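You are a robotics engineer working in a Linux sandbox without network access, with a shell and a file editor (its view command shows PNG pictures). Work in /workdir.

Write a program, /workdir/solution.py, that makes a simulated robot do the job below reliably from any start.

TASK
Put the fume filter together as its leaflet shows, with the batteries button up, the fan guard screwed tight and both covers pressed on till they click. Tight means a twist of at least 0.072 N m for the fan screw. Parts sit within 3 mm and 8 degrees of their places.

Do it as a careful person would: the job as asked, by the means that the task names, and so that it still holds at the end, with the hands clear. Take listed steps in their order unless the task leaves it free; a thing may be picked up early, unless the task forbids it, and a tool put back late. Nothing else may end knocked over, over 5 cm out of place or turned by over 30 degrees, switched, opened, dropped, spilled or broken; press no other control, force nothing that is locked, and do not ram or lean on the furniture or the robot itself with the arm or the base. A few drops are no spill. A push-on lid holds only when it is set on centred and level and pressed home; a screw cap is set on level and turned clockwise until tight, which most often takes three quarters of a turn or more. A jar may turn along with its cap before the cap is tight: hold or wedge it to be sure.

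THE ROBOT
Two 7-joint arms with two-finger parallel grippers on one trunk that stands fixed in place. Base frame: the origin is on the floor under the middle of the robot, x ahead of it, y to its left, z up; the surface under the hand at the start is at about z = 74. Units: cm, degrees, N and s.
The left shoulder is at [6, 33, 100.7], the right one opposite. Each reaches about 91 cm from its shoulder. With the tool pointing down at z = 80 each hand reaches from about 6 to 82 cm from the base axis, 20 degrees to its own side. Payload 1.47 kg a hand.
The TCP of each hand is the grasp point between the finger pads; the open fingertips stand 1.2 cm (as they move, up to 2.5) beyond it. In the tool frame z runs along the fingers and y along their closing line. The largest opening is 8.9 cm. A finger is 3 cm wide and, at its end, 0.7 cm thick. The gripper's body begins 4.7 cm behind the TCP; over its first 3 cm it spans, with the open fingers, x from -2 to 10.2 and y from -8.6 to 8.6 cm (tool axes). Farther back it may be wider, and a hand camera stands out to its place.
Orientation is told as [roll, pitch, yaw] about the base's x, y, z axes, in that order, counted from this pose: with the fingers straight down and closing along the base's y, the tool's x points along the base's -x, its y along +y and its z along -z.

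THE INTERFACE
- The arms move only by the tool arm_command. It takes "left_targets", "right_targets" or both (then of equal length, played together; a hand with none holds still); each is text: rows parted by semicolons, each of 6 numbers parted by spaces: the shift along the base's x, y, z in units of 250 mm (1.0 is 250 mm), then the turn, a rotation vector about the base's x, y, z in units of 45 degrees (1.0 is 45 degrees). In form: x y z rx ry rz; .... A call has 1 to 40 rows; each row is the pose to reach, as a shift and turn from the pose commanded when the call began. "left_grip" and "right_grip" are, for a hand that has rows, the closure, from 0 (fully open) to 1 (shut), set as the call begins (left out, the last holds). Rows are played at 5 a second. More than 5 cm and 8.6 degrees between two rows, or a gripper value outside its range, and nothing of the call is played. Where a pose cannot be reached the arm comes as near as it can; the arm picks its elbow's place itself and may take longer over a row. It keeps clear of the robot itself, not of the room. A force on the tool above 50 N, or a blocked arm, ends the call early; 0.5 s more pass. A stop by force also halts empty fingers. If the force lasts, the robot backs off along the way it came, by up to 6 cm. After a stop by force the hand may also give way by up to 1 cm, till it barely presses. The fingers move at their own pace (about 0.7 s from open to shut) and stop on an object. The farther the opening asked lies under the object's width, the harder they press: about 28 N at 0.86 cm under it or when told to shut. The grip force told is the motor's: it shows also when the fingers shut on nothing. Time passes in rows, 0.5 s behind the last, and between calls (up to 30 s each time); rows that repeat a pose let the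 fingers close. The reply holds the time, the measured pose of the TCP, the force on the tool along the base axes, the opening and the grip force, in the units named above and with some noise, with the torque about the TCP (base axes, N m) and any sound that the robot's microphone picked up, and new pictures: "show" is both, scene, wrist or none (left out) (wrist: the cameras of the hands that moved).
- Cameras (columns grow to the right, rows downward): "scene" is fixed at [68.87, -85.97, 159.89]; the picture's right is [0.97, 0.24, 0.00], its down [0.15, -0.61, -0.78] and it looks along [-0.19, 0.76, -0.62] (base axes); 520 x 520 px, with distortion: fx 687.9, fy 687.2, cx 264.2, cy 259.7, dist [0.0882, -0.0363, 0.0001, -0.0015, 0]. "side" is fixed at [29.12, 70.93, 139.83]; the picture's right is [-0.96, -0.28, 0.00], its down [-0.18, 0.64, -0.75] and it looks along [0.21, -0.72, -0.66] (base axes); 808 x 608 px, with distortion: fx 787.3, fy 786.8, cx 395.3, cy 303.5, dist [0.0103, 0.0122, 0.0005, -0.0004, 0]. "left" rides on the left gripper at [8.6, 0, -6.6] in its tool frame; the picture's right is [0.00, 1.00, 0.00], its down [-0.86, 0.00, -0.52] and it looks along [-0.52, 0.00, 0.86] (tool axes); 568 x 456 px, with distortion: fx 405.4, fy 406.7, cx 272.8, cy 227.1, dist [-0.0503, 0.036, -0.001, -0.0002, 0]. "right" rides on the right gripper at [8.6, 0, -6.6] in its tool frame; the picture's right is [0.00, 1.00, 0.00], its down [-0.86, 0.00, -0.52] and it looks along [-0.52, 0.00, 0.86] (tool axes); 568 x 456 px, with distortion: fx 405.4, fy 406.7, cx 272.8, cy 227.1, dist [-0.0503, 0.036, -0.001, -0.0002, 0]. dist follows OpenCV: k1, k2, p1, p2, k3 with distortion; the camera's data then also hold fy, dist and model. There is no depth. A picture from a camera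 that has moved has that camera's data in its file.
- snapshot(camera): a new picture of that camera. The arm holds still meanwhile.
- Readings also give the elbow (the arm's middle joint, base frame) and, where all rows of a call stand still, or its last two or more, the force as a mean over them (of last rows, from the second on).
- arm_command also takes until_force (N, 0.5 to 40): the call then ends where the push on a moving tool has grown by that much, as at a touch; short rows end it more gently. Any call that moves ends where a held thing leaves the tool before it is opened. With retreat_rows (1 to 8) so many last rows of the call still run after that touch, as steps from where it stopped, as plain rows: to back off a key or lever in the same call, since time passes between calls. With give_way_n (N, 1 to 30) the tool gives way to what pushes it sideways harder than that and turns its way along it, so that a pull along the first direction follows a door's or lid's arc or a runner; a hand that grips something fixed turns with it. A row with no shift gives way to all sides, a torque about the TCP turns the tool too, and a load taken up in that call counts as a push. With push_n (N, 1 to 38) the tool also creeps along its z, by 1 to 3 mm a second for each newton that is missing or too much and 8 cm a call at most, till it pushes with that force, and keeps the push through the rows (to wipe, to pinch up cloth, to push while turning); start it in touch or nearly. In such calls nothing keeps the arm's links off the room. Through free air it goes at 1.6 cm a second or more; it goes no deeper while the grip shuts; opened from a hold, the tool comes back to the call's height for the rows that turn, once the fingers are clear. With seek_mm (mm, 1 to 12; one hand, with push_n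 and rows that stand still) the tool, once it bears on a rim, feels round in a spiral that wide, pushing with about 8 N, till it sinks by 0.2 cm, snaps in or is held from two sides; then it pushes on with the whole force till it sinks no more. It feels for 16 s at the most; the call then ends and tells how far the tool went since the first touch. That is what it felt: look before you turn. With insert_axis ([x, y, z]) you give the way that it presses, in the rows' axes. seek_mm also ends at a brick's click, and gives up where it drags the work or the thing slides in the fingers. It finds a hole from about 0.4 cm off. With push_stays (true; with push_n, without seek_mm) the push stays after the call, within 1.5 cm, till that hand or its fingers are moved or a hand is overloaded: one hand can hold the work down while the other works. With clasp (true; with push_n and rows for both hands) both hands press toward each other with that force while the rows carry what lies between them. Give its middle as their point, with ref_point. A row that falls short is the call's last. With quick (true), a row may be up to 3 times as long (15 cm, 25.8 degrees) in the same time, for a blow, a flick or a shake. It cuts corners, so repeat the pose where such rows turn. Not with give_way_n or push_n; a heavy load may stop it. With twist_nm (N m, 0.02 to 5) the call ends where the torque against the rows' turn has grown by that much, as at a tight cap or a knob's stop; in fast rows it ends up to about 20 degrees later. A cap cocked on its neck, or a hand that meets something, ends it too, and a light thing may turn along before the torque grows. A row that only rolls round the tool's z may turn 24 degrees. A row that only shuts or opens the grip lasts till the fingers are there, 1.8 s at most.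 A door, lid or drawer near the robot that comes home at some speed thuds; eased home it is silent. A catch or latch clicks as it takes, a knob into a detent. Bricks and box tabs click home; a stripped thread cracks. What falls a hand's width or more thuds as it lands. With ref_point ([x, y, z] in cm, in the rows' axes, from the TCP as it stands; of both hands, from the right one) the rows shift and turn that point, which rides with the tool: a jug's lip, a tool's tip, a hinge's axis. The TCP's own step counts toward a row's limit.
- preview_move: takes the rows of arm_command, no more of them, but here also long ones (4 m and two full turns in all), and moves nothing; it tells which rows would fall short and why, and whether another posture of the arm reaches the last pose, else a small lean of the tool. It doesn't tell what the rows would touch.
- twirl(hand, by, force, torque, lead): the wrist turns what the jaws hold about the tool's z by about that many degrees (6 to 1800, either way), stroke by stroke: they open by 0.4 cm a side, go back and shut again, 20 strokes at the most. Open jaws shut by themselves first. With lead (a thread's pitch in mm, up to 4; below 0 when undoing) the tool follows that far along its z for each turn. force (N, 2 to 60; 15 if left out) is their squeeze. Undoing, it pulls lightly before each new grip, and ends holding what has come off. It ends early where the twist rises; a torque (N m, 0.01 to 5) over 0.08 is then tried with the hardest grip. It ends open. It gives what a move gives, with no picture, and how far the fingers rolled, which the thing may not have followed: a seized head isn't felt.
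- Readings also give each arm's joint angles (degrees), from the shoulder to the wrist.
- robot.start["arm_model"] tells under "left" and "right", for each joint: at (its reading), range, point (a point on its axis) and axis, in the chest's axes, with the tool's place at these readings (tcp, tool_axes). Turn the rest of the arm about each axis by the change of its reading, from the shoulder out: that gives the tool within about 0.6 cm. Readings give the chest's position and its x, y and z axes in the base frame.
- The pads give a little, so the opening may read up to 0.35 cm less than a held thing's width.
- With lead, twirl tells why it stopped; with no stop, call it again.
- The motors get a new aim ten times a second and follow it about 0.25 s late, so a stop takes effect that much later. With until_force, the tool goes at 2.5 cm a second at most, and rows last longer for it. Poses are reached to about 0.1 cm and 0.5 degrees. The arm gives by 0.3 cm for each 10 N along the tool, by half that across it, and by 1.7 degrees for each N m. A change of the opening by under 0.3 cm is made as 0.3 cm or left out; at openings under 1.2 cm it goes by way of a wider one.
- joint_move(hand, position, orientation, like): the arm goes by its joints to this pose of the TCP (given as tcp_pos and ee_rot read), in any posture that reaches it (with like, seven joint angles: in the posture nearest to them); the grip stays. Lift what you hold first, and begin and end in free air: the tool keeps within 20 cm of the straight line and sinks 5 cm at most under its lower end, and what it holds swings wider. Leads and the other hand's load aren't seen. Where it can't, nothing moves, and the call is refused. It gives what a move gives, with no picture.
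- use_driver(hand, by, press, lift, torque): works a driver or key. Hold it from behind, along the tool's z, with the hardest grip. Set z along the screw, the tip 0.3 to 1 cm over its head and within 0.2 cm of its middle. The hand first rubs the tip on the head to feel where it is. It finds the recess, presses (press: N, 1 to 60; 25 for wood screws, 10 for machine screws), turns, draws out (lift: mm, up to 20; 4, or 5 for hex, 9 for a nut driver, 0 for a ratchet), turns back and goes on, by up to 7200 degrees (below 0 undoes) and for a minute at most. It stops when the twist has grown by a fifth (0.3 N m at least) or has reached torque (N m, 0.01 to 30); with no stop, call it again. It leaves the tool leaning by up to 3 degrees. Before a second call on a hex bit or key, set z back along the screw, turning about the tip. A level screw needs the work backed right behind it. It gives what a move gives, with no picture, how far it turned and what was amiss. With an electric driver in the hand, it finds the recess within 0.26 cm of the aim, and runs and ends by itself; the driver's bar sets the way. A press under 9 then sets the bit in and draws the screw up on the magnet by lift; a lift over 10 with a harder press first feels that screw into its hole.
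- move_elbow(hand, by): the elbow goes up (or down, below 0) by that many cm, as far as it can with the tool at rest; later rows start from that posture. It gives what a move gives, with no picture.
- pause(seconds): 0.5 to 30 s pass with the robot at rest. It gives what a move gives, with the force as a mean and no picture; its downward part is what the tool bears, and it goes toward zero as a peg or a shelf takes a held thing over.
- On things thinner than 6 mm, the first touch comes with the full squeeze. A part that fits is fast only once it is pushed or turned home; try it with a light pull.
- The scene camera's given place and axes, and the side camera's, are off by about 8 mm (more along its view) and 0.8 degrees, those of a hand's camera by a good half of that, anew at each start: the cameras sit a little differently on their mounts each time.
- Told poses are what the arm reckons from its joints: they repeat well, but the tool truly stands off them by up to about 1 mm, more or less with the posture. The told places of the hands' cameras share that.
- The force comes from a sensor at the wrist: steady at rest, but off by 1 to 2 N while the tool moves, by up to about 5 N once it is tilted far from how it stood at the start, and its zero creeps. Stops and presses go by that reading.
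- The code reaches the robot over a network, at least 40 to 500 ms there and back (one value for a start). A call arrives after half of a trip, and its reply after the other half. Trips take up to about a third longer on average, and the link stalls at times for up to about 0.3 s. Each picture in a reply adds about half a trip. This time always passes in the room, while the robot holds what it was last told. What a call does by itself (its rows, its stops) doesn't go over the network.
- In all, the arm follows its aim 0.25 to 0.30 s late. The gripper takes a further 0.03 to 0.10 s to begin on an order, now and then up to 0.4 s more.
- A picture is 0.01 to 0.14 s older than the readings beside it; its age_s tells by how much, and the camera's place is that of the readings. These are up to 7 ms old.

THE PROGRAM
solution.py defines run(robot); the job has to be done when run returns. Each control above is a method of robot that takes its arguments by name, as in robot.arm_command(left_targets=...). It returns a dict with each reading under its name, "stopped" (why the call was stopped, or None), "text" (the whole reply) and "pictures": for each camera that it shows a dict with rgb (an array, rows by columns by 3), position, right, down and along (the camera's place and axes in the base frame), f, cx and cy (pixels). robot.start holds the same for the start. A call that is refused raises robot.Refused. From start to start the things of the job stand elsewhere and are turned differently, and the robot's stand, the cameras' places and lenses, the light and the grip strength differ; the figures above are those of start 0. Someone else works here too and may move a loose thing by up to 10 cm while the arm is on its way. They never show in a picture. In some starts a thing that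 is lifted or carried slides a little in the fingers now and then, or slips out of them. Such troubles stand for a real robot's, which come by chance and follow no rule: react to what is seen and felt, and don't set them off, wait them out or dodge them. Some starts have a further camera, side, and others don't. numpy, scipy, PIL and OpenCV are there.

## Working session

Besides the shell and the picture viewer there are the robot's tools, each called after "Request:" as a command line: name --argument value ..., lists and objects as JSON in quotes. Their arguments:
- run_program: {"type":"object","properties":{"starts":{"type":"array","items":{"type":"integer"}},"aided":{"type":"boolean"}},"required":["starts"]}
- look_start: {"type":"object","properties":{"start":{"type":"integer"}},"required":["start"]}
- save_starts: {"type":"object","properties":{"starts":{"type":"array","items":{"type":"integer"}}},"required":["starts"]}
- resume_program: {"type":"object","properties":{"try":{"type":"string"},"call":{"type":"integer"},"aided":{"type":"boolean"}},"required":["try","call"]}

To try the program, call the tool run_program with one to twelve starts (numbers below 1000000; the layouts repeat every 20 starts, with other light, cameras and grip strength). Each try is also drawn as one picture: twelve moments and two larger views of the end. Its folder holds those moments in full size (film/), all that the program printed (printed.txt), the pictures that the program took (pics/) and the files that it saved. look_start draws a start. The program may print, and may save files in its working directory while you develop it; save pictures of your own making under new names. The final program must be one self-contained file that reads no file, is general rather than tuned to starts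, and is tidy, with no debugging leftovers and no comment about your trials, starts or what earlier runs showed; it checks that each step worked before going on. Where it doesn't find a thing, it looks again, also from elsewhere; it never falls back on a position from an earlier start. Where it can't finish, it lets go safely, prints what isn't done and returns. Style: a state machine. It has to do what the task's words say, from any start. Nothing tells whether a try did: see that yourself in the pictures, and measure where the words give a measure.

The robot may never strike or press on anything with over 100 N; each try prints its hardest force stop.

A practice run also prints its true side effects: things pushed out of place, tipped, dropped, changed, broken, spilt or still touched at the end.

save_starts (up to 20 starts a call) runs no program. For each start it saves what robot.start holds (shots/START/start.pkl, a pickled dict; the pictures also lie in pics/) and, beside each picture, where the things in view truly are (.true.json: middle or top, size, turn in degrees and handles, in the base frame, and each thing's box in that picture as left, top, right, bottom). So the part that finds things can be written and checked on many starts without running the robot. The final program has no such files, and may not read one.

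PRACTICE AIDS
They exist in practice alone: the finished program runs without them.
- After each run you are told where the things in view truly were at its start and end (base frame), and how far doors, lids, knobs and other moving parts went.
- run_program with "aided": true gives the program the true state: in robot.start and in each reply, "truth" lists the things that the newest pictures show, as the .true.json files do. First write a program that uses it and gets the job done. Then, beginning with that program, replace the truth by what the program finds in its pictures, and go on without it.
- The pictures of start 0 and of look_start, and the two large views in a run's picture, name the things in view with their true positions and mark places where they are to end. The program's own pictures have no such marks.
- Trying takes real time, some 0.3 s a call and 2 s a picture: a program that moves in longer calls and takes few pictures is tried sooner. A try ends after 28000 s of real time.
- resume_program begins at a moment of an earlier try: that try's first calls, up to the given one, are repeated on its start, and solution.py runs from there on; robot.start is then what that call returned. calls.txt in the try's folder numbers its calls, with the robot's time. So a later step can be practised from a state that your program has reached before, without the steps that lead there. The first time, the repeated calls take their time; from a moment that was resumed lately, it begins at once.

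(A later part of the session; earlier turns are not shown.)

```bash
cd /workdir; cat src/d_things.py
```

```text
# --------------------------------------------------------------------------- the things
# The housing's frame lies in the middle of its deck, with x toward the fan.

DECK = 78.5            # where the search for the housing begins
BOARD_TOP, TABLE_TOP, COLLAR = -3.6, -4.5, 0.4
FAN_X, SCREW_Y, WELL_X, WELL_Y = 5.5, 2.7, -7.4, 1.2
SLOTS = ((-4.4, 1.08), (-2.5, 1.68), (-0.3, 1.68))
SLOT_LENGTH = 4.68


def housing_edges():
    edges = Edges.rectangle(np.zeros(3), 18.4, 8.0) + Edges.ring(FAN_X * X, 1.99, 1)
    for side in (-1, 1):
        edges += Edges.ring(np.array([FAN_X, side * SCREW_Y, 0]), 0.245, 1)
        edges += Edges.ring(np.array([WELL_X, side * WELL_Y, COLLAR]), 0.935, 1)
    for x, width in SLOTS:
        edges += Edges.rectangle(np.array([x, 0, COLLAR]), width, SLOT_LENGTH, 1)
    return edges


HOUSING_EDGES = housing_edges()
HOUSING_BOXES = Boxes.spanning((-9.2, 9.2, -4, 4, BOARD_TOP, 0), (-5.2, 1.0, -2.6, 2.6, 0, COLLAR),
                               (-8.7, -6.1, -2.45, 2.45, 0, COLLAR),
                               (2.65, 8.35, -2, 2, 0, COLLAR), (4, 7, -3.75, 3.75, 0, COLLAR))
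BOARD = (-33, 33, -22, 11)
BOARD_BOXES = Boxes.spanning((*BOARD, TABLE_TOP, BOARD_TOP))
BENCH_BOXES = BOARD_BOXES + Boxes.spanning((-80, 80, -60, 60, -12, TABLE_TOP))
UNSEEN_BOXES = Boxes.spanning(  # whatever else may lie beyond the board's ends
    (-80, BOARD[0] - 4, -30, 20, TABLE_TOP, -0.3), (BOARD[1] + 4, 80, -30, 20, TABLE_TOP, -0.3))
BLOCK_BOXES = Boxes.spanning(  # the wooden blocks that are fixed to the board
    (-10.05, 10.05, -3.5, -1.5, BOARD_TOP, -2.9), (-10.05, 10.05, 1.5, 3.5, BOARD_TOP, -2.9),
    (-8.7, -6.7, -4.85, 4.85, BOARD_TOP, -2.9), (6.7, 8.7, -4.85, 4.85, BOARD_TOP, -2.9),
    (13.6, 19.4, -9.7, -7.3, BOARD_TOP, -2.3), (25.3, 27.7, -10.7, -8.3, BOARD_TOP, -0.6),
    (-27.7, -27.05, -7.2, -4.8, BOARD_TOP, -2.5), (-25.95, -25.3, -7.2, -4.8, BOARD_TOP, -2.5))
LEAFLET_WIDTH, LEAFLET_LENGTH, LEAFLET_SLOPE = 42.0, 30.0, 62.0
LEAFLET_BOXES = Boxes.spanning((-LEAFLET_WIDTH / 2, LEAFLET_WIDTH / 2, 0, LEAFLET_LENGTH, -1.5, 0))


@dataclass(eq=False)
class Grip:
    """A way to hold a part: the tool's pose in its frame, with the fingertips level with the
    point that is gripped; they go from least to most deeper."""
    pose: np.ndarray
    width: float
    least: float
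    most: float
    cost: float
    fits: bool = False  # good for fitting the part into its seat

    @property
    def tilt(self):
        return angle_between(self.pose[:3, 2], -Z)

    def tool(self, depth):
        return self.pose @ shift(z=depth - fingertip(self.width))


def approach(across, tilt, offset=0.0, height=0.0, skew=0.0, lean=0.0):
    """The tool on an upright part: closing along one of its axes, tilted about that axis, turned by
    skew and tilted again by lean. It passes the point at a height on the part's axis by offset."""
    return frame(-Z, across, height * Z) @ turn(Y, -tilt) @ turn(Z, skew) @ turn(Y, -lean) @ shift(-offset)


@dataclass(eq=False)
class Kind:
    name: str
    count: int
    size: tuple
    colours: tuple  # names of Shades, the most telling first
    edges: Edges
    skin: np.ndarray
    boxes: Boxes
    turns: list  # the rotations that leave it the same
    rests: list  # the rotations in which it stays on a level surface, the handiest first
    grips: list
    tell: Edges = Edges()  # the edges that tell its top from its foot
    trust: float = 0.15    # how much its colours count against its edges

    @property
    def is_round(self):
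        return self.turns is ROUND

    def hull(self):
        """The points on which it may rest."""
        return self.edges.points[::1 + len(self.edges.points) // 250]

    def resting(self, rest):
        """Its pose over a level surface on which it rests in this rotation."""
        return raised(rest, -place(rest, self.edges.points)[:, 2].min())


UPRIGHT, FLAT, ON_EDGE, UPSIDE_DOWN = np.eye(4), turn(Y, 90), turn(X, 90), turn(X, 180)
ROUND = [turn(Z, yaw) for yaw in range(0, 360, 15)]
HALF_TURN = [UPRIGHT, turn(Z, 180)]
ANY_END = HALF_TURN + [UPSIDE_DOWN, turn(Y, 180)]
HEAD, SCREW_TIP = 1.05, -1.3  # the middle of a screw's head and its tip, along the screw


def block_grips(size, bite, fitting, axes=(0, 1)):
    """Grips of a block, at least bite deep; fitting gives the cost of each axis that may fit it."""
    least, most = bite - size[2] / 2, min(size[2] / 2, 2.4 - size[2] / 2)
    grips = [Grip(approach((X, Y)[axis], 0, offset), size[axis], least, most,
                  fitting.get(axis, 0.5) + abs(offset), axis in fitting)
             for axis in axes for offset in (0, 0.4, -0.4)]
    poses = [(approach((X, Y)[axis], side * tilt, offset), 1 + tilt / 30 + abs(offset))
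             for axis in axes for side in (1, -1) for offset in (0, 0.6, -0.6)
             for tilt in (20, 35, 45, 60, 90, 120, 135, 180)]
    poses += [(approach((X, Y)[axis], 90, skew=skew, lean=lean), 5 + abs(lean) / 30)
              for axis in axes for skew in (90, -90) for lean in (0, 20, -20)]
    for pose, cost in poses:
        _, width, length = np.abs(pose[:3, :3].T) @ size
        grips.append(Grip(pose, width, bite - length / 2, min(0.6, 3.4 - length / 2), cost))
    return grips


def screw_grips():
    """A screw is fitted with its head in the pads' corner: so it goes from lying to upright in one move.
    The other grips only move it, and hold it by the head or from end to end."""
    grips = [Grip(approach(Y, tilt, -1.17, HEAD), 0.9, 0.15, 0.3, abs(tilt - 30) / 20, True)
             for tilt in (24, 28, 33, 38)]
    slants = [(0, offset) for offset in (0, 0.8, -0.8, 1.25, -1.25)] + [
        (side * lean, side * 1.15) for lean in (12, 24, 40, 56) for side in (1, -1)]
    for (lean, offset), side in itertools.product(slants, (1, -1)):
        cost = 1 + abs(lean) / 20 + abs(offset) / 4
        grips += [Grip(approach(Y, side * 84, offset, HEAD, skew, lean), 0.9, 0.1, 0.47, cost + abs(skew) / 15)
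                  for skew in (0, 20, -20, 40, -40)]
        grips += [Grip(approach(Y, 84, offset, 0, side * 90, lean), 2.6, 0.1, 0.47, cost + 4)]
    return grips


def block(name, count, size, colours, turns, bite, fitting, marks=Edges(), tell=Edges()):
    rests = [UPRIGHT, FLAT, ON_EDGE] + [UPSIDE_DOWN] * (turns is HALF_TURN)
    return Kind(name, count, size, colours, Edges.box(np.array(size) - 0.02) + marks, box_skin(size),
                Boxes(np.zeros(3), np.eye(3), np.array(size) / 2), turns, rests,
                block_grips(size, bite, fitting), tell=tell)


def cap(name, size, colours, bite, fitting, marks=Edges()):
    hollow = Edges.rectangle(-size[2] / 2 * Z, size[0] - 0.45, size[1] - 0.45, 1, -Z)
    return block(name, 1, size, colours, HALF_TURN, bite, fitting, marks, hollow)


def opening_edges(top, *rings):
    """The openings in the top of the fan or its guard."""
    edges = Edges.ring(top * Z, 2.1, 1)
    for radius, dark in rings:
        edges += Edges.ring(top * Z, radius, dark)
    for side in (-1, 1):
        edges += Edges.ring(np.array([0, side * SCREW_Y, top]), 0.305, 1)
    return edges


BATTERY = Kind("battery", 2, (1.8, 1.8, 5.2), ("green",),
               Edges.cylinder(0.9, -2.57, 2.42) + Edges.ring(2.45 * Z, 0.69),
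               round_skin(0.9, -2.6, 2.45, ends=False), Boxes.rod(0.9, -2.6, 2.6), ROUND,
               [UPRIGHT, FLAT, UPSIDE_DOWN], block_grips((1.8, 1.8, 5.2), 1.0, {1: 0}, (1,)),
               tell=Edges.ring(2.6 * Z, 0.28, rim=True) + Edges.wall(0.28, 2.45, 2.6))
FILTER = block("yellow filter", 1, (1.0, 4.6, 5.2), ("yellow",), ANY_END, 1.0, {0: 0, 1: 0.6})
FILTER.skin = FILTER.skin[(np.abs(FILTER.skin[:, 0, 1:]) > (1.9, 2.2)).any(1)]  # its frame alone is yellow
CARTRIDGE = block("carbon cartridge", 2, (1.6, 4.6, 5.2), ("dark",), ANY_END, 1.0, {1: 0})
FAN = block("fan", 1, (5.0, 6.8, 1.4), ("orange", "dark"), HALF_TURN, 0.6, {0: 0, 1: 0.2}, opening_edges(0.7))
GUARD = cap("fan guard", (5.6, 7.4, 0.9), ("grille",), 0.45, {0: 0, 1: 0.2},
            opening_edges(0.45, (1.73, -1), (1.5, 1), (1.17, -1), (0.95, 1)))
GUARD.skin = round_skin(2.0, -0.45, 0.45)[-12:]  # the grille alone tells it from the table
BLUE_COVER = cap("blue cover", (6.7, 5.7, 2.4), ("blue",), 1.0, {1: 0})
GREEN_COVER = cap("green cover", (3.1, 5.4, 2.4), ("green",), 1.0, {1: 0})
SCREW = Kind("screw", 2, (0.9, 0.9, 2.6), ("shiny",),
             Edges.cylinder(0.45, 0.82, 1.28, 0.1) + Edges.wall(0.24, -1.2, 0.8, spacing=0.12)
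             + Edges.ring(SCREW_TIP * Z, 0.16, normal=-Z, rim=True) + Edges(core=Boxes.rod(0.39, 0.84, 1.26)),
             np.r_[round_skin(0.45, 0.8, 1.3, 0.2), round_skin(0.24, SCREW_TIP, 0.8, 0.2, False)],
             Boxes.rod(0.45, 0.8, 1.3) + Boxes.rod(0.24, SCREW_TIP, 0.8), ROUND,
             [turn(Y, 84), UPSIDE_DOWN], screw_grips(), trust=0.3)


def handle_edges():
    """The driver's handle: square with round corners, black between a yellow collar and cap."""
    heights = np.array([-0.25, 0.05, 0.3, 0.77, 1.0, 1.25, 1.5, 1.8, 2.1, 2.4, 2.7, 3.0, 3.3, 3.6,
                        3.95, 4.25, 4.45, 4.6, 4.69, 4.74])
    radii = np.array([1.24, 1.34, 1.31, 1.25, 1.32, 1.41, 1.47, 1.54, 1.57, 1.59, 1.59, 1.59, 1.59, 1.6,
                      1.61, 1.53, 1.34, 1.07, 0.58, 0.02])
    outs = compass(36)
    outs = outs / (np.abs(outs) ** 2.8).sum(1, keepdims=True) ** (1 / 2.8) * (0.97, 1.03, 1)
    return (Edges.skin(radii[:, None, None] * outs + heights[:, None, None] * Z, {3: 1, 14: -1})
            + Edges.ring(heights[0] * Z, 1.3, normal=-Z, rim=True)
            + Edges(core=Boxes.rod(1.05, -0.2, 4.4) + Boxes.rod(1.33, 1.9, 4.1)))


DRIVER_TIP = -4.75
DRIVER = Kind("screwdriver", 1, (3.1, 3.3, 9.5), ("yellow", "dark"),
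              handle_edges() + Edges.cylinder(0.25, DRIVER_TIP + 0.4, -0.3),
              np.r_[round_skin(1.6, 1.3, 4.6, 0.6), round_skin(1.3, -0.25, 1.3, 0.6, False)],
              Boxes.rod(1.7, 1.4, 4.75) + Boxes.rod(1.35, -0.3, 1.4) + Boxes.rod(0.3, DRIVER_TIP, -0.3),
              [UPRIGHT], [turn(axis, 88) for axis in (Y, X, -Y, -X)],
              [Grip(approach(across, tilt, 0, 2.9), 3.1 + 0.2 * abs(across[1]), 1.0 - abs(tilt) / 60,
                    2.2 - abs(tilt) / 40, abs(tilt) / 20, abs(tilt) < 90)
               for across in (X, Y, -X, -Y) for tilt in (0, 30, -30, 45, -45, 60, -60, 90, -90)])
KINDS = (DRIVER, FAN, BLUE_COVER, GREEN_COVER, GUARD, BATTERY, CARTRIDGE, FILTER, SCREW)  # as searched for
STAND = shift(26.5, -9.5, BOARD_TOP - DRIVER_TIP)


@dataclass(eq=False)
class Part:
    kind: Kind
    pose: np.ndarray
    fitted: bool = False

    @property
    def boxes(self):
        return self.kind.boxes.at(self.pose)
```

```bash
cd /workdir; cat src/f_search.py
```

```text
# --------------------------------------------------------------------------- finding the parts

class Trouble(Exception):
    """A step did not work out."""


class World:
    """What is known of the bench."""

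    def __init__(self):
        self.housing = self.leaflet = None
        self.parts = []
        self.mishaps = []  # the tool's poses at which taking a part has failed

    def level(self, height):
        return self.housing[2, 3] + height

    def loose(self, kind):
        return [part for part in self.parts if part.kind is kind and not part.fitted]

    def slide(self, motion):
        """The board has moved, with all that is on it."""
        self.housing = motion @ self.housing
        for part in self.parts:
            part.pose = motion @ part.pose

    def follow(self, views, without=None, screens=Boxes()):
        """Brings the board's place up to date from views of the housing."""
        screens = sum((part.boxes.grown(0.1) for part in self.parts if part is not without), screens)
        fit = refit(views, HOUSING_EDGES, self.housing, (0.15, 0.15, 1e-3, 1e-3, 1e-3, 0.25), screens)
        note("housing", six(inverse(self.housing) @ fit.pose), round(fit.share, 2), fit.count); show(views[-1], HOUSING_EDGES, fit.pose, "housing")  #DEV
        if fit.share > 0.6 and fit.count > 50:
            self.slide(fit.pose @ inverse(self.housing))

    def screw_hole(self, screw, views, screens=Boxes()):
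        """The top of the guard's hole that is nearest to a pose, as the views show it.
        They also tell whether the board has moved."""
        guard = next(part for part in self.parts if part.kind is GUARD)
        fit = refit(views, GUARD.edges, guard.pose, (0.15, 0.15, 0.03, 0.2, 0.2, 1),
                    self.screens(guard) + screens)
        note("guard", six(inverse(guard.pose) @ fit.pose), round(fit.share, 2), fit.count); show(views[0], GUARD.edges, fit.pose, "guard")  #DEV
        pose = fit.pose if fit.share > 0.5 else guard.pose
        if distance(pose, guard.pose) > 0.2:
            self.slide(shift(*(pose - guard.pose)[:2, 3]))
        holes = place(pose, [(0, side * SCREW_Y, GUARD.size[2] / 2) for side in (1, -1)])
        return min(holes, key=lambda hole: np.linalg.norm(hole - screw[:3, 3]))

    def lacks_screw(self, seat, views):
        """Whether one of the views shows that a screw's seat is empty."""
        return any(looks_empty(view, self.screw_hole(seat, [view])) for view in views)

    def stands_plainly(self, part):
        """Whether a part stands upright on the board, with its middle well within the edge."""
        pose = inverse(self.housing) @ part.pose
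        return (pose[2, 2] > 0.999 and abs(pose[2, 3] - part.kind.size[2] / 2 - BOARD_TOP) < 0.2
                and (pose[:2, 3] - 1 > BOARD[::2]).all() and (pose[:2, 3] + 1 < BOARD[1::2]).all())

    def fixtures(self, without=None):
        """The blocks, the housing and the parts that are in their seats."""
        return sum((part.boxes for part in self.parts if part.fitted and part is not without),
                   (HOUSING_BOXES + BLOCK_BOXES).at(self.housing))

    def things(self, without=None):
        """All that stands on the bench."""
        boxes = self.fixtures(without) + LEAFLET_BOXES.at(self.leaflet)
        return sum((part.boxes for part in self.parts if not part.fitted and part is not without), boxes)

    def screens(self, without=None):
        """What may hide a part's edges."""
        return (self.things(without) + BOARD_BOXES.at(self.housing)).grown(-0.08)

    def floor(self, points, without=None):
        """The height of what lies under each point, loose parts aside."""
        x, y, _ = np.moveaxis(place(inverse(self.housing), points), -1, 0)
        corners = (self.fixtures(without).at(inverse(self.housing)) + BOARD_BOXES).corners()
        height = np.full(x.shape, TABLE_TOP)
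        for low, high in zip(corners.min(1), corners.max(1)):
            over = (x > low[0]) & (x < high[0]) & (y > low[1]) & (y < high[1])
            height[over] = np.maximum(height[over], high[2])
        return self.level(height)

    def within(self, points):
        """Which points lie on or round the board, and before the leaflet."""
        x, y, _ = np.moveaxis(place(inverse(self.housing), points), -1, 0)
        along, _, before = np.moveaxis(place(inverse(self.leaflet), points), -1, 0)
        return ((x > BOARD[0] - 12) & (x < BOARD[1] + 14) & (y > BOARD[2] - 5) & (y < BOARD[3] + 12)
                & ((before > 0.1) | (np.abs(along) > LEAFLET_WIDTH / 2 + 1)))


class Shades:
    """For each pixel of a view, from 0 to 1, how well it fits the look of each kind of part."""

    def __init__(self, view, world):
        self.free = view.free > 0
        self.greener, self.bluer = np.moveaxis(view.tint - view.mount.white.astype(np.float32), 2, 0).copy()
        self.light = np.log(view.soft.max(2) + 10)
        plain = np.log(view.rgb.mean(2) + 10)
        self.detail = np.abs(cv2.GaussianBlur(plain, (0, 0), 0.6) - cv2.GaussianBlur(plain, (0, 0), 1.6))
        self.scale = view.focal[0] / (view.eye[2] - world.level(BOARD_TOP))  # pixels to a cm
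        self.housing = view.outline(HOUSING_BOXES.at(world.housing)) > 0
        self.wood = view.covered(BOARD_BOXES.at(world.housing)) & ~self.housing
        self.table = ~(self.wood | self.housing | view.covered(LEAFLET_BOXES.at(world.leaflet)))

    def usual(self, image, surface):
        chosen = surface & self.free
        return np.percentile(image[chosen], 60) if chosen.any() else 0.0

    def thin(self, image, across):
        """By how much streaks and spots up to so many cm across stand over their ground."""
        disc = cv2.getStructuringElement(cv2.MORPH_ELLIPSE, (2 * round(across * self.scale / 2) + 1,) * 2)
        return cv2.morphologyEx(image, cv2.MORPH_TOPHAT, disc)

    def green(self):
        return ramp(self.greener - 0.6 * self.bluer, 0.13, 0.24) * ramp(self.greener, 0.06, 0.18)

    def blue(self):
        return ramp(self.bluer, 0.28, 0.45) * ramp(self.bluer - self.greener, 0.1, 0.25)

    def yellow(self):
        return ramp(self.bluer - 1.3 * self.greener, -0.38, -0.58)

    def orange(self):
        return ramp(self.greener - 0.25 * self.bluer, -0.14, -0.22)

    def grey(self):
        """Neither coloured nor wood."""
        wood = min(self.usual(self.bluer, self.wood), -0.3)
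        return (ramp(self.bluer, wood + 0.05, wood + 0.2) * (1 - self.blue)
                * ramp(self.greener - self.bluer, 0.3, 0.2) * (1 - self.green))

    def dark(self):
        darker = self.wood.astype(np.float32)
        for surface in (self.housing, self.table):
            darker[surface] = ramp(self.light[surface] - self.usual(self.light, surface), -0.1, -0.45)
        return self.grey * darker

    def grille(self):
        slots = cv2.GaussianBlur(self.thin(-self.light, 0.6), (0, 0), 0.4 * self.scale)
        return ramp(slots, 0.03, 0.15) * cv2.GaussianBlur(self.grey, (0, 0), 0.4 * self.scale)

    def shiny(self):
        detail = cv2.GaussianBlur(self.detail, (0, 0), 1.1)
        busy = ramp(detail - 1.3 * np.median(detail), 0.003, 0.025)
        corners = cv2.cornerMinEigenVal(self.light, 2 * round(0.8 * self.scale) + 1)
        compact = ramp(np.sqrt(np.maximum(corners, 0)) * self.scale, 0.08, 0.25)  # no part of a long line
        gleam = np.where(self.wood, self.thin(self.bluer, 1.5), 0.5 * self.thin(self.light, 1.3))
        return compact * (0.4 * busy + 0.6 * ramp(gleam, 0.03, 0.25) * np.minimum(1, 0.3 + 2 * busy))


def off_rest(kind, pose):
    """How many degrees a pose leans from the nearest in which the part rests on a level surface."""
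    return angle_between(nearest_up(kind, pose), pose[2, :3])


def nearest_up(kind, pose):
    """The part's own axis that would point up if it settled from this pose."""
    if kind.is_round:
        ups = [np.r_[unit(pose[2, :2] + 1e-9) * np.linalg.norm(rest[2, :2]), rest[2, 2]] for rest in kind.rests]
    else:
        ups = [(rest @ spin)[2, :3] for rest in kind.rests for spin in kind.turns]
    return max(ups, key=lambda up: up @ pose[2, :3])


def is_level(kind, pose):
    return off_rest(kind, pose) < 3


class Search:
    """Looks for one kind of part in some views: first by its colours, then by its edges."""

    def __init__(self, world, kind, views, without=None):
        self.world, self.kind, self.views, self.without = world, kind, views, without
        self.screens = world.screens(without)
        self.votes = {view: self.votes_of(view, kind.colours) for view in views}

    def votes_of(self, view, colours):
        """For each pixel, from -1 to 1, whether it shows such a part; 0 where it cannot tell."""
        view.shades = view.shades or Shades(view, self.world)
        likeness = np.max([getattr(view.shades, colour) for colour in colours], 0)
        known = sum((part.boxes for part in self.world.parts if part is not self.without),
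                    BLOCK_BOXES.at(self.world.housing))
        clear = view.free * (1 - view.outline(known.grown(0.1)))
        return cv2.GaussianBlur(((2 * likeness - 1) * clear).astype(np.float32), (0, 0), 0.8)

    def seeds(self, most, thorough):
        """The patches that look most like the part: a point of each, and from where it was seen."""
        found, span = [], sorted(self.kind.size)[1]
        for view in self.views:
            votes = self.votes[view] if thorough else (
                self.votes_of(view, self.kind.colours[:1]) * (view.shades.wood + 0.6 * view.shades.table))
            votes = np.maximum(votes, 0)[::2, ::2]
            blur = max(0.25 * span, 0.35) * view.shades.scale / 2
            weight = cv2.GaussianBlur(votes, (0, 0), blur) - 0.8 * cv2.GaussianBlur(votes, (0, 0), 3 * blur)
            peaks = (weight == ndimage.maximum_filter(weight, int(2 * blur) + 3)) & (weight > 0.02)
            pixels = [2 * pixel for pixel in np.argwhere(peaks)[:, ::-1] if view.inside(2 * pixel, 12)]
            for column, row in pixels:
                point = view.on_level((column, row), self.world.level(BOARD_TOP + min(self.kind.size) / 2))[0]
                found.append((weight[row // 2, column // 2], point, view.eye))
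        seeds = []
        for _, point, eye in sorted(found, key=lambda entry: -entry[0]):
            if self.world.within(point) and all(np.linalg.norm(point - other) > 0.4 * span + 1 for other, _ in seeds):
                seeds.append((point, eye))
        return seeds[:most]

    def best_views(self, point, most=4):
        """The nearest views that show a point."""
        shown = [view for view in self.views if view.inside(view.project(point), 15)
                 and not (view.fingers() + self.screens).hide(view.eye, point[None])[0]]
        return sorted(shown, key=lambda view: np.linalg.norm(view.eye - point))[:most]

    def attitudes(self, leaning):
        """Rotations to try: the part's rests, or else the leans between them, at all yaws."""
        kind = self.kind
        if leaning:
            leans = (22, 45, 68) + (112, 135) * (kind in (SCREW, DRIVER))
            rests = [turn(axis, lean) for axis in (Y, X)[:2 - kind.is_round] for lean in leans]
        else:
            rests = kind.rests[:2 if kind.is_round else 3]
        upright = [kind.is_round and abs(rest[2, 2]) > 0.99 for rest in rests]
        whole = leaning or kind in (SCREW, DRIVER)
        return [turn(Z, yaw) @ rest for rest, same in zip(rests, upright)
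                for yaw in range(0, 1 if same else 360 if whole else 180, 15 if leaning else 10)]

    def levels(self, point, eye):
        """The heights of the surfaces on which a part that is seen along this ray may rest."""
        heights = self.world.level(np.arange(TABLE_TOP, 4, 0.5))
        ray = eye + np.outer((heights - eye[2]) / (point[2] - eye[2]), point - eye)
        points = ray[:, None] + 1.2 * compass(4)
        floors = self.world.floor(points, self.without)
        over = points[..., 2] - floors
        return np.unique(np.round(floors[(over > 0) & (over < max(self.kind.size) / 2 + 0.5)], 2))[:3]

    def evidence(self, pose, view, shifts):
        """How well a view's edges and colours bear out a pose, for each of some shifts of it."""
        middle = pose[:3, 3]
        edges, skin = self.kind.edges.at(pose), self.kind.skin @ pose[:3, :3].T
        areas = skin[:, 1] @ unit(view.eye - middle)
        some, patches = (np.flatnonzero(shown) for shown in (edges.facing(view.eye), areas > 0))
        some, patches = some[::1 + len(some) // 70], patches[::1 + len(patches) // 50]
        points, count = np.r_[edges.points[some], middle + skin[patches, 0]], len(some)
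        pixels = view.project(points)
        ways = view.project(points[:count] + 0.01 * edges.ways[some]) - pixels[:count]
        layers = np.round(np.arctan2(ways[:, 0], -ways[:, 1]) * 8 / np.pi).astype(int) % 8
        shown = view.inside(pixels) & ~self.screens.hide(view.eye, points + 0.03 * (view.eye - points))
        moves = view.project(middle + shifts) - view.project(middle)
        columns, rows = (np.clip((pixels[:, None, k] + moves[:, k] + 0.5).astype(int), 0, view.size[k] - 1)
                         for k in (0, 1))
        shown = shown[:, None] * view.free[rows, columns]
        edged = view.slopes[layers[:, None], rows[:count], columns[:count]].astype(float) * shown[:count]
        coloured = self.votes[view][rows[count:], columns[count:]] * shown[count:]
        return edged.mean(0) + self.kind.trust * areas[patches] @ coloured / (areas[patches].sum() + 1e-6)

    def guesses(self, point, eye, views, leaning, most=5):
        """The poses near a seed that the views bear out best."""
        steps = np.linspace(-1, 1, 17) * (0.4 + max(self.kind.size) / 4.5)
        shifts = np.array([(x, y, 0) for x in steps for y in steps])
        found = []
        for level, attitude in itertools.product(self.levels(point, eye), self.attitudes(leaning)):
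            height = level - place(attitude, self.kind.hull)[:, 2].min()
            pose = placed_at(attitude, eye + (point - eye) * (height - eye[2]) / (point[2] - eye[2]))
            merits = sum(self.evidence(pose, view, shifts) for view in views)
            found.append((merits.max(), shift(*shifts[merits.argmax()]) @ pose))
        found.sort(key=lambda entry: -entry[0])
        return [pose for merit, pose in found[:most] if merit > 0.6 * found[0][0]]

    def polished(self, pose, views, leaning):
        """A guess moved in ever smaller steps to where the evidence is greatest, and its merit."""
        slants = range(-leaning, leaning + 1)
        ways = np.array(list(itertools.product(range(-3, 4), range(-3, 4), slants)))
        for size in (1.0, 0.6, 0.35, 0.2):
            tries, shifts = [], 0.1 * size * ways
            for yaw, lean in itertools.product((0, -1, 1), slants):
                spin = turn(Z, 5 * size * yaw) @ turn(np.cross(Z, pose[:3, 2]) + 1e-9, 9 * size * lean)
                turned = placed_at(spin @ pose, pose[:3, 3])
                merits = sum(self.evidence(turned, view, shifts) for view in views) / len(views)
                tries.append((merits.max(), shift(*shifts[merits.argmax()]) @ turned))
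            merit, pose = max(tries, key=lambda entry: entry[0])
        ends = np.outer((-2.7, 2.7), unit(pose[:3, 2] * (1, 1, 0) + 1e-9))
        beyond = sum(self.evidence(pose, view, ends) for view in views) / len(views)
        return pose, 2 * (merit - max(0.0, beyond.max()))  # a rib or a line of print runs on past its ends

    def levelled(self, pose):
        """The nearest pose in which the part rests on a level surface."""
        way = pose[:3, :3] @ nearest_up(self.kind, pose)
        level = placed_at(turn(np.cross(way, Z) + 1e-9, angle_between(way, Z)) @ pose, pose[:3, 3])
        floors = self.world.floor(pose[:3, 3] + 0.3 * compass(4), self.without)
        drops = floors - place(level, self.kind.edges.points)[:, 2].min()
        return raised(level, drops[np.abs(drops).argmin()])

    def fitted(self, guess, views, spreads, pivot=None):
        """A guess moved onto the edges in the views, and its merit from 0 to 1."""
        fit = fit_pose(views, self.kind.edges, guess, spreads, NEAR, self.screens, pivot)
        skin, votes, areas = self.kind.skin @ fit.pose[:3, :3].T, 0.0, 1e-6
        for view in views:
            pixels = view.project(fit.pose[:3, 3] + skin[:, 0])
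            shown = np.maximum(skin[:, 1] @ unit(view.eye - fit.pose[:3, 3]), 0) * view.inside(pixels)
            votes, areas = votes + shown @ view.sample(pixels[None], self.votes[view])[0], areas + shown.sum()
        return fit.pose, fit.share * (0.75 + 0.25 * votes / areas)

    def track(self, pose, views):
        """A known pose brought up to date, and its merit. Its height and lean are kept."""
        if self.kind is SCREW:
            return self.polished(pose, views, False)
        lean = 0.03 if is_level(self.kind, pose) and self.kind is not DRIVER else 2.0
        yaw = 0.01 if self.kind.is_round and abs(pose[2, 2]) > 0.99 else 6.0
        return self.fitted(pose, views, (0.4, 0.4, 0.01 + lean / 20, lean, lean, yaw))

    def refined(self, guess, views):
        """The best pose near a guess, and its merit; lying level unless the views speak against it."""
        if self.kind is SCREW:
            found = [self.polished(guess, views, not is_level(SCREW, guess))]
        else:
            found = [self.fitted(guess, views, (0.4, 0.4, 0.15, 5, 5, 8))]
        if off_rest(self.kind, found[0][0]) < 20:
            found = found[is_level(self.kind, found[0][0]):] + [self.track(self.levelled(found[0][0]), views)]
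        return max(found, key=self.rank)

    def rank(self, entry):
        """A merit, less what makes the pose unlikely."""
        pose, merit = entry
        if self.kind.boxes.at(pose).grown(-0.2).gap(self.screens) < 0:
            return merit - 1
        merit -= 0.1 * sum(distance(pose, mishap) < 5 for mishap in self.world.mishaps)
        return (merit - 0.07 * (not is_level(self.kind, pose))
                - 0.05 * (abs(nearest_up(self.kind, pose)[2] ** 2 - self.kind.rests[0][2, 2] ** 2) > 0.5))

    def righted(self, pose, views):
        """The pose or its turn upside down, whichever the telling edges bear out better."""
        def telling(candidate):
            fit = Fit(candidate, [find_marks(view, self.kind.tell, candidate, 3, self.screens + view.fingers())
                                  for view in views])
            return sum(marks.support(candidate, 1.5) for marks in fit.marks) - 0.4 * fit.count + candidate[2, 2]
        flips = [] if self.kind in (SCREW, DRIVER) else [pose @ UPSIDE_DOWN]
        return max([pose] + flips, key=telling)

    def around(self, point, eye, thorough=True):
        """The best pose near a seed and its rank, or None."""
        views, found = self.best_views(point), []
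        for leaning in (False, True) if views else ():
            best = max(map(self.rank, found), default=0.0)
            clear = len(self.levels(point, eye)) == 1
            if not leaning or (best < 0.72 and (thorough or not clear)):
                found += [self.refined(guess, views) for guess in self.guesses(point, eye, views[:3], leaning)]
        best = max(found, key=self.rank, default=None)
        return best and (best[0], self.rank(best) - 0.2 * (len(views) == 1))

    def best(self, thorough, shunned=()):
        """The likeliest pose of such a part and its rank, or None."""
        found = []
        for point, eye in self.seeds(12 if thorough else 6, thorough):
            entry = self.around(point, eye, thorough)
            if entry and all(distance(entry[0], pose) > 1.5 for pose in shunned):
                found.append(entry)
                if entry[1] > 0.6 and is_level(self.kind, entry[0]):
                    break
        return likeliest(found)

    def near(self, point):
        """The likeliest pose of such a part at or round a point and its rank, or None."""
        found = self.around(point, self.views[0].eye)
        return found if found and found[1] > 0.6 else likeliest((found, self.best(True)))

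    def in_stand(self):
        """The likeliest pose of the driver in its stand, where it may lean a little, and its merit."""
        tip = self.world.housing @ STAND @ shift(z=DRIVER_TIP)
        views = self.best_views(place(tip, -2 * DRIVER_TIP * Z))
        if not views:
            return self.world.housing @ STAND, 0.0
        leans = [UPRIGHT] + [turn(axis, 3) for axis in compass(4)]
        return likeliest(self.fitted(tip @ lean @ turn(Z, yaw) @ shift(z=-DRIVER_TIP), views,
                                     (0.05, 0.05, 0.03, 2, 2, 10), tip)
                         for lean in leans for yaw in range(-20, 160, 30))


def likeliest(entries):
    return max(filter(None, entries), key=lambda entry: entry[1], default=None)


def looks_empty(view, hole):
    """Whether a screw hole in the guard shows as a dark spot."""
    inside, around = (view.sample(view.project(hole + points)[None], view.soft)[0].mean(1)
                      for points in (np.r_[0.08 * compass(12), 0.2 * compass(12)], 0.55 * compass(24)))
    note("hole", round(np.percentile(inside, 85) / np.percentile(around, 60), 2))  #DEV
    return np.percentile(inside, 85) < 0.78 * np.percentile(around, 60)
```

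```bash
cd /workdir; cat src/i_job.py
```

```text
# --------------------------------------------------------------------------- the job

@dataclass(eq=False)
class Step:
    """A part goes into its seat, which is given in the housing's frame."""
    kind: Kind
    seat: np.ndarray
    entry: float       # how far over its seat the part meets the rim
    fall: float = 0.0  # how far over its seat it is let go
    part: Part = None  # the part, once it is in the seat
    tight: bool = False


def leaflet_steps():
    return ([Step(BATTERY, shift(WELL_X, side * WELL_Y, -0.6), 3.6) for side in (1, -1)]
            + [Step(kind, shift(x, 0, -0.6), 3.6) for kind, (x, _) in zip((FILTER, CARTRIDGE, CARTRIDGE), SLOTS)]
            + [Step(FAN, shift(FAN_X, 0, 0.7), 0.4), Step(GUARD, shift(FAN_X, 0, 1.28), 0.57)]
            + [Step(SCREW, shift(FAN_X, side * SCREW_Y, 1.3), 1.73, 1.0) for side in (1, -1)]
            + [Step(DRIVER, STAND, 3.0), Step(BLUE_COVER, shift(-2.1, 0, 1.2), 2.0),
               Step(GREEN_COVER, shift(WELL_X, 0, 1.2), 2.0)])


class State(enum.Enum):
    CALIBRATE = enum.auto()
    SURVEY = enum.auto()
    PLAN = enum.auto()
    TAKE = enum.auto()
    DRIVE = enum.auto()
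    FIT = enum.auto()
    PRESS = enum.auto()
    CHECK = enum.auto()
    SET_DOWN = enum.auto()
    LOCATE = enum.auto()
    RECOVER = enum.auto()
    FINISH = enum.auto()
    END = enum.auto()


FIRST_LOOKS = ((55, -6, 32), (55, -6, 42), (55, -18, 36), (55, 8, 36), (44, 0, 36))
CALIBRATION_VIEWS = ((90, 31, 28), (0, 0, 20), (90, 0, 18), (90, 31, 19), (180, 15, 20), (270, 0, 18))
SURVEY_ATTITUDES = ((90, 31), (0, 5), (90, 0))
PECKS = 0.13 * np.array([(1, 0), (-1, 0), (0.3, 1), (-0.3, -1), (2, 0), (-2, 0), (-1, 1), (1, -1)])
COVERS = (BLUE_COVER, GREEN_COVER)
MOST_SETBACKS = 10  # for each step
TIGHTENING = 0.11   # N m
TIGHT_TIP = 2.0     # the height of the driver's tip in a screw that is all the way down


class Job:
    """The state machine: each state is a method that returns the next state."""

    def __init__(self, robot):
        self.robot, self.world = robot, World()
        self.rig = Rig(robot, self.world)
        self.steps = leaflet_steps()
        self.state = State.CALIBRATE
        self.calibrated = False
        self.surveys = self.setbacks = 0
        self.part = self.transfer = self.then = None  # what is being moved, how, and to what end

    @property
    def arm(self):
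        return self.rig.arm

    @property
    def step(self):
        return next((step for step in self.steps if not step.part), None)

    @property
    def loose_screws(self):
        return [step for step in self.steps if step.kind is SCREW and not step.tight]

    def planner(self, part):
        return Planner(self.world, part, {hand: arm.aim for hand, arm in self.rig.arms.items()})

    def run(self):
        while self.state is not State.END:
            checkpoint(self)  #DEV
            try:
                self.state = getattr(self, self.state.name.lower())()
            except (Trouble, self.robot.Refused) as trouble:
                print(f"{self.state.name.lower()}, {self.step.kind.name if self.step else 'end'}: {trouble}")
                note("TROUBLE", trouble)  #DEV
                self.setbacks += 1
                self.state = State.RECOVER
            if self.setbacks > MOST_SETBACKS and self.state is not State.END:
                self.state = State.FINISH if self.setbacks <= MOST_SETBACKS + 3 else State.END
        self.report()

    def report(self):
        undone = [step.kind.name for step in self.steps if not step.part]
        undone += ["tightening a screw"] * len(self.loose_screws)
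        print("Not done: " + ", ".join(undone) if undone else "The fume filter is put together.")

    # ----- finding things

    def calibrate(self):
        """Finds the housing, and from it how the cameras and fingers of both hands sit."""
        world, rig = self.world, self.rig
        for hand in reversed(HANDS):
            rig.arms[hand].set_opening(OPEN)
            rig.arms[hand].swing(parked(hand))
        rig.arm = rig.arms["right"]
        x, y, away = FIRST_LOOKS[self.setbacks % len(FIRST_LOOKS)]
        self.arm.swing(aimed_at(facing("right", 90, 31), np.array([x, y, DECK]), away))
        housing, match = spot_housing(self.arm.look())
        if match < 0.4:
            raise Trouble("the housing is not seen")
        world.housing, world.leaflet = housing, housing @ shift(0, 13.5, TABLE_TOP) @ turn(X, LEAFLET_SLOPE)
        for hand in HANDS:
            mount = rig.arms[hand].mount = Mount()
            poses = [aimed_at(facing(hand, yaw, pitch), world.housing[:3, 3], away + self.setbacks)
                     for yaw, pitch, away in CALIBRATION_VIEWS]
            poses = [pose for pose in poses if Space(world, hand).room(pose, OPEN) > 0.3]
            housing = calibrate(rig.views_from(hand, poses), world.housing) if poses else None
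            if housing is None:
                raise Trouble("the housing is not seen clearly")
            if hand == "right":
                world.housing = housing
            mount.base = world.housing @ inverse(housing)
        self.calibrated, self.setbacks = True, 0
        return State.SURVEY

    def survey(self):
        """Looks over the whole bench, each time from other places, and takes stock of the loose parts."""
        world, rig, views = self.world, self.rig, []
        yaw, pitch = SURVEY_ATTITUDES[self.surveys % len(SURVEY_ATTITUDES)]
        end = 30 + 3 * (self.surveys % 4)
        for hand in sorted(HANDS, key=lambda hand: hand != self.arm.hand):
            spots = [(-SIDE[hand] * x, y, BOARD_TOP) for y, xs in ((4, (2, 16, end)), (-13, (end, 16, 2)))
                     for x in xs]
            poses = [rig.outlook(hand, yaw, pitch, spot, 28) for spot in place(world.housing, spots)]
            views += rig.views_from(hand, [pose for pose in poses if pose is not None])
        if self.surveys:
            world.follow(views)
        elif (foot := spot_leaflet(views, world.housing)) is not None:
            world.leaflet = foot
        self.surveys += 1
        world.parts = [part for part in world.parts if part.fitted]
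        for kind in KINDS:
            self.take_stock(kind, views)
        if not world.loose(self.step.kind):
            self.part = None
            raise Trouble("the part is not found")
        return State.PLAN

    def take_stock(self, kind, views):
        """Finds the parts of a kind in the views; a doubtful find is looked at from close by."""
        world, shunned = self.world, []
        if kind is DRIVER and not any(part.kind is DRIVER for part in world.parts):
            pose, merit = Search(world, kind, views).in_stand()
            note("driver", six(inverse(world.housing) @ pose), merit)  #DEV
            if merit > 0.3:
                world.parts.append(Part(kind, pose))
        thorough = self.surveys > 1 and kind is self.step.kind
        while sum(part.kind is kind for part in world.parts) < kind.count and len(shunned) < 3:
            found = Search(world, kind, views).best(thorough or bool(shunned), shunned)
            if not found or found[1] < 0.15:
                return
            note("found", kind.name, six(inverse(world.housing) @ found[0]), round(found[1], 2))  #DEV
            part = Part(kind, found[0])
            world.parts.append(part)
            if not (found[1] > 0.5 and world.stands_plainly(part) or self.inspect(part)):
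                world.parts.remove(part)
                shunned.append(found[0])

    def inspect(self, part, away=19):
        """Looks for a part round its last known place, from several sides. Returns whether it is found."""
        for _ in range(3):
            point = part.pose[:3, 3]
            views = self.rig.views_of(point, away)
            search = Search(self.world, part.kind, views, part)
            found = views and search.near(point)
            note("inspect", part.kind.name, found and (six(inverse(self.world.housing) @ found[0]), round(found[1], 2)))  #DEV
            if not found or found[1] < (0.4 if away < 25 else 0.25):
                return False
            part.pose = search.righted(found[0], views)
            for view in views: show(view, part.kind.edges, part.pose, "inspect")  #DEV
            if away < 25 and np.linalg.norm(part.pose[:3, 3] - point) < 5:
                return True
            away = 19
        return False

    def locate(self):
        """Finds the part in hand again: in its seat, near its last place, or by a new survey."""
        world, part = self.world, self.part
        seat = world.housing @ self.step.seat
        if part.kind is self.step.kind and distance(part.pose, seat) < 8:
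            if self.is_seated(self.rig.views_of(place(seat, part.kind.size[2] / 2 * Z))):
                return State.PRESS if part.kind in COVERS and not self.step.tight else self.step_done()
        x, y, _ = part.pose[:3, 3]
        part.pose = placed_at(part.pose, (x, y, world.floor(part.pose[None, :3, 3], part)[0] + 1))
        return State.PLAN if self.inspect(part) or self.inspect(part, 32) else State.SURVEY

    def is_seated(self, views):
        """Whether the views show the part in the step's seat; if so, its pose is set to that."""
        if not views:
            return False
        kind, seat = self.part.kind, self.world.housing @ self.step.seat
        search = Search(self.world, kind, views, self.part)
        if kind is SCREW:
            seated = not self.world.lacks_screw(seat, views)
            seat = self.world.housing @ self.step.seat
        elif kind is DRIVER:
            seat, merit = search.in_stand()
            seated = merit > 0.3
            note("seated?", six(inverse(self.world.housing) @ seat), round(merit, 2))  #DEV
        else:
            pose, merit = search.fitted(seat, views, (0.1, 0.1, 0.3, 1.5, 1.5, 1.5))
            seated = merit > 0.4 and distance(pose, seat) < 0.3 + 0.2 * (kind in COVERS) and swivel(pose, seat) < 5
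            note("seated?", six(inverse(seat) @ pose), round(merit, 2)); show(views[0], kind.edges, pose, "seat")  #DEV
        if seated:
            self.part.pose = seat
        return seated

    # ----- moving a part

    def plan(self):
        """Picks a transfer: into the seat, else to a better place, else of a neighbour out of the way."""
        step = self.step
        if step is None:
            return State.FINISH
        planners = [self.planner(part) for part in self.world.loose(step.kind)]
        if not planners:
            return State.SURVEY
        self.part, goal = planners[0].part, raised(step.seat, step.fall)
        self.transfer, self.then = None, State.DRIVE
        if step.kind is DRIVER and self.loose_screws:
            self.transfer = planners[0].driving([screw.part.pose for screw in self.loose_screws])
        if not self.transfer:
            self.transfer, self.then = cheapest(planner.fitting(goal) for planner in planners), State.FIT
        if not self.transfer:
            near = [part for part in self.world.parts if not part.fitted and part.kind not in (step.kind, DRIVER)
                    and distance(part.pose, self.part.pose) < 14]
            planners += map(self.planner, sorted(near, key=lambda part: distance(part.pose, self.part.pose)))
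            stagings = (planner.staging(self.seat_of(planner.kind)) for planner in planners)
            self.transfer, self.then = next(filter(None, stagings), None), State.SET_DOWN
        if not self.transfer:
            raise Trouble("there is no way to take the part")
        self.part = self.transfer.part
        t = self.transfer; note("plan", self.part.kind.name, t.hand, self.then.name, "tilt", round(t.grip.tilt), "w", t.grip.width, round(t.opening, 1), "cost", round(t.cost, 2), six(inverse(self.world.housing) @ t.pose), six(t.goal))  #DEV
        return State.TAKE

    def seat_of(self, kind):
        return next(raised(step.seat, step.fall) for step in self.steps if step.kind is kind and not step.part)

    def sight(self, slack):
        """Looks at the part that is to be taken, and moves the grip along with it."""
        transfer, view = self.transfer, self.arm.look()
        pose, merit = Search(self.world, self.part.kind, [view], self.part).track(transfer.pose, [view])
        note("sight", six(shift(*-transfer.pose[:3, 3]) @ pose @ inverse(transfer.pose) @ shift(*transfer.pose[:3, 3])), round(merit, 2)); show(view, self.part.kind.edges, pose, "sight")  #DEV
        if merit < (0.3 if self.part.kind is DRIVER else 0.4) or distance(pose, transfer.pose) > slack:
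            raise Trouble("the part is not where it was")
        transfer.take = pose @ inverse(transfer.pose) @ transfer.take
        transfer.pose = self.part.pose = pose

    def take(self):
        """Goes to the part by sight, grips it and lifts it."""
        transfer, rig, planner = self.transfer, self.rig, self.planner(self.part)
        rig.use(transfer.hand)
        arm = self.arm
        arm.set_opening(transfer.opening)
        rig.travel(planner.hover(transfer.take, transfer.opening))
        self.sight(1.0)
        if planner.room_to_take(transfer.hand, transfer.take, transfer.grip.width, transfer.opening) < 0.08:
            self.setbacks += 0.5
            return State.PLAN
        self.world.mishaps.append(transfer.take)
        if arm.feel(raised(transfer.take, 0.5), 4, 1.0):
            raise Trouble("the fingers met something")
        self.sight(0.4)
        if self.part.kind is SCREW:  # it is so low that the fingertips have to touch what it lies on
            arm.steer(raised(transfer.take, 0.3), 2)
            if arm.feel(raised(arm.aim, -0.6), 2, 0.15):
                transfer.pose = raised(transfer.pose, arm.tool[2, 3] - transfer.take[2, 3])
        else:
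            arm.steer(transfer.take, 1, until_force=4)
        note("at take", six(inverse(transfer.take) @ arm.tool))  #DEV
        rig.grasp(transfer)
        self.world.mishaps.clear()
        arm.glide(raised(arm.aim, 4.0 if self.part.kind is DRIVER else 3.0), 1.5)
        return self.then

    def set_down(self):
        """Stands the held part on a free place."""
        rig = self.rig
        goal = self.world.housing @ self.transfer.goal
        rig.come_down(rig.carrying(goal, 1.5))
        self.arm.glide(rig.carrying(goal, 0.5), 0.5, until_force=3)
        rig.lower(goal, 2)
        rig.release()
        self.setbacks += 0.5
        rig.rise()
        return State.PLAN if self.inspect(self.part) else State.LOCATE

    def aim_point(self, view):
        """The pose at which the held part is to be let go, as a view from over the seat shows it."""
        world, step, load = self.world, self.step, self.rig.load.at(view.tool).grown(0.1)
        if step.kind is not DRIVER:
            world.follow([view], self.part, load)
        goal = world.housing @ self.transfer.goal
        if step.kind is SCREW:
            goal = placed_at(goal, world.screw_hole(goal, [view], load) + (step.fall - step.entry - SCREW_TIP) * Z)
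        return goal

    def fit(self):
        """Brings the held part over its seat, aims by sight, lowers it by feel and lets go."""
        rig, arm, step = self.rig, self.arm, self.step
        rim = step.entry - step.fall
        for _ in range(2):
            view = rig.come_down(rig.carrying(self.world.housing @ self.transfer.goal, rim + 1.0))
            if not rig.hold_seen:
                raise Trouble("the part is not seen in the fingers")
            goal = self.aim_point(view)
            if Space(self.world, arm.hand, self.part).room(rig.carrying(goal, 0.3), arm.width) < 0:
                raise Trouble("the part has slid too far in the fingers")
            arm.steer(rig.carrying(goal, rim + 0.25))
            note("aimed", six(shift(*-goal[:3, 3]) @ rig.held @ inverse(goal) @ shift(*goal[:3, 3])))  #DEV
            arm.sounds = ""
            if self.insert(goal, rim):
                step.tight = step.kind in COVERS and arm.press((12, 22))
                rig.release()
                return State.PRESS if step.kind in COVERS and not step.tight else State.CHECK
            arm.glide(raised(arm.aim, goal[2, 3] + rim + 1.0 - rig.held[2, 3]), 1.0)
        raise Trouble("the part does not go in")

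    def insert(self, goal, rim):
        """Lowers the held part into its seat, feeling round where it is caught. Returns whether it is in."""
        rig, arm, kind = self.rig, self.arm, self.part.kind
        enough = 0.6 if kind in COVERS else 0.3  # a cover stops short, on its catch

        def goes_in():
            return (rig.lower(goal, 2, rim, -0.1) if kind is SCREW else rig.lower(goal, 3, rim)) < enough

        ahead = frame(Z, np.cross(Z, arm.tool[:3, 2]) + 1e-9)[:3, :2]
        for peck in PECKS if kind is SCREW else ():  # dragged over the guard, it would turn in the fingers
            if goes_in():
                return True
            arm.look()  #DEV
            arm.glide(raised(arm.aim, goal[2, 3] + rim + 0.4 - rig.held[2, 3]), 0.5)
            arm.steer(rig.carrying(shift(*ahead @ peck) @ goal, rim + 0.2), 2)
            note("peck", six(shift(*-goal[:3, 3]) @ rig.held @ inverse(goal) @ shift(*goal[:3, 3])))  #DEV
        if goes_in():
            return True
        arm.look()  #DEV
        arm.play([arm.aim], push_n=3 if kind is SCREW else 8, seek_mm=5 if kind is DRIVER else 2.5)
        note("sought", six(shift(*-goal[:3, 3]) @ rig.held @ inverse(goal) @ shift(*goal[:3, 3])), arm.reading["text"].split("chest axes")[1][70:])  #DEV
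        return goes_in()

    def press(self):
        """Presses a cover that has not clicked yet, with the shut fingers on its middle."""
        rig, arm = self.rig, self.arm
        top = place(self.world.housing @ self.step.seat, self.part.kind.size[2] / 2 * Z)
        pose = placed_at(facing(arm.hand, 90), top + fingertip(0) * Z)
        rig.rise()
        arm.set_opening(0)
        rig.travel(raised(pose, 3))
        arm.sounds = ""
        arm.feel(raised(pose, -0.5), 3)
        self.step.tight = arm.press((12, 25, 38)) or arm.tool[2, 3] - pose[2, 3] < 0.1
        arm.glide(raised(pose, 6), 2.0)
        arm.set_opening(OPEN)
        if not self.step.tight:
            raise Trouble("the cover does not click")
        return State.CHECK

    def check(self):
        """Sees whether the part that was let go is in its seat."""
        if not self.is_seated([self.arm.look()]):
            raise Trouble("the part is not seen in its seat")
        return self.step_done()

    def step_done(self):
        if self.part.kind is DRIVER and self.loose_screws:
            self.setbacks += 1
            for step in self.loose_screws:
                if self.world.lacks_screw(step.part.pose, self.rig.views_of(step.part.pose[:3, 3])):
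                    self.world.parts.remove(step.part)
                    step.part = None
        else:
            self.part.fitted, self.step.part, self.setbacks = True, self.part, 0
        self.part = self.transfer = None
        return State.PLAN

    # ----- screws

    def drive(self):
        """Tightens the screws with the driver in the hand; it then goes back into its stand."""
        for step in 2 * self.loose_screws:
            step.tight = step.tight or self.tighten(step.part.pose)
        return State.FIT

    def tighten(self, screw):
        """Drives the screw at a pose. Returns whether it ends all the way down and tight."""
        rig, arm, world = self.rig, self.arm, self.world
        head = place(screw, -SCREW_TIP * Z)
        attitude = self.planner(self.part).driving_attitude(arm.hand, head, rig.hold)
        if attitude is None:
            return False

        def tip_at(point):
            return placed_at(attitude, point - attitude[:3, :3] @ place(rig.hold, DRIVER_TIP * Z))

        view = rig.come_down(tip_at(head + 2 * Z))
        if not rig.hold_seen or angle_between(rig.hold[:3, 2], -Z) > 3:
            return False
        hole = world.screw_hole(screw, [view], rig.load.at(view.tool).grown(0.1))
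        if looks_empty(view, hole):
            return False
        arm.steer(tip_at(np.r_[hole[:2], head[2] + 0.6]))
        for _ in range(3):
            stopped = arm.call("use_driver", hand=arm.hand, by=3600, press=10, lift=4, torque=TIGHTENING)
            arm.commanded = arm.told
            note(arm.reading["text"].split("chest axes")[1][70:], "tip", place(inverse(self.world.housing) @ rig.held, DRIVER_TIP * Z))  #DEV
            if stopped:
                break
        down = abs(place(rig.held, DRIVER_TIP * Z)[2] - world.level(TIGHT_TIP)) < 0.3
        arm.glide(raised(arm.aim, 3.0), 1.0)
        arm.swing(tip_at(head + 3 * Z))
        return down and "twist has grown" in (stopped or "")

    # ----- setbacks and the end

    def recover(self):
        """Sets a held part down for a new grip, where that can be done; else looks for the part again."""
        rig = self.rig
        if not self.calibrated:
            return State.CALIBRATE
        if rig.part and not self.arm.gripped:
            rig.part.pose, rig.part, rig.hold = rig.held, None, None
        rig.rise()
        if not rig.part:
            return State.LOCATE if self.part else State.PLAN
        self.transfer.take, self.transfer.pose = self.arm.tool, rig.held
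        planner = self.planner(rig.part)
        placings = () if rig.part.kind is DRIVER else planner.placings(self.seat_of(rig.part.kind))
        transfer = next(filter(None, (planner.putting(self.transfer, goals) for goals in placings)), None)
        if transfer:
            self.transfer, self.then = transfer, State.SET_DOWN
        return self.then

    def finish(self):
        """Lets go of what is still held, where it bears on something, and takes the hand aside."""
        rig = self.rig
        if rig.part and self.arm.gripped:
            self.arm.feel(raised(self.arm.aim, self.world.level(TABLE_TOP) - rig.held[2, 3]), 3, 1.0)
            rig.release()
        rig.part = None
        if self.calibrated:
            rig.rise()
            rig.travel(parked(self.arm.hand))
        return State.END


def run(robot):
    Job(robot).run()
```

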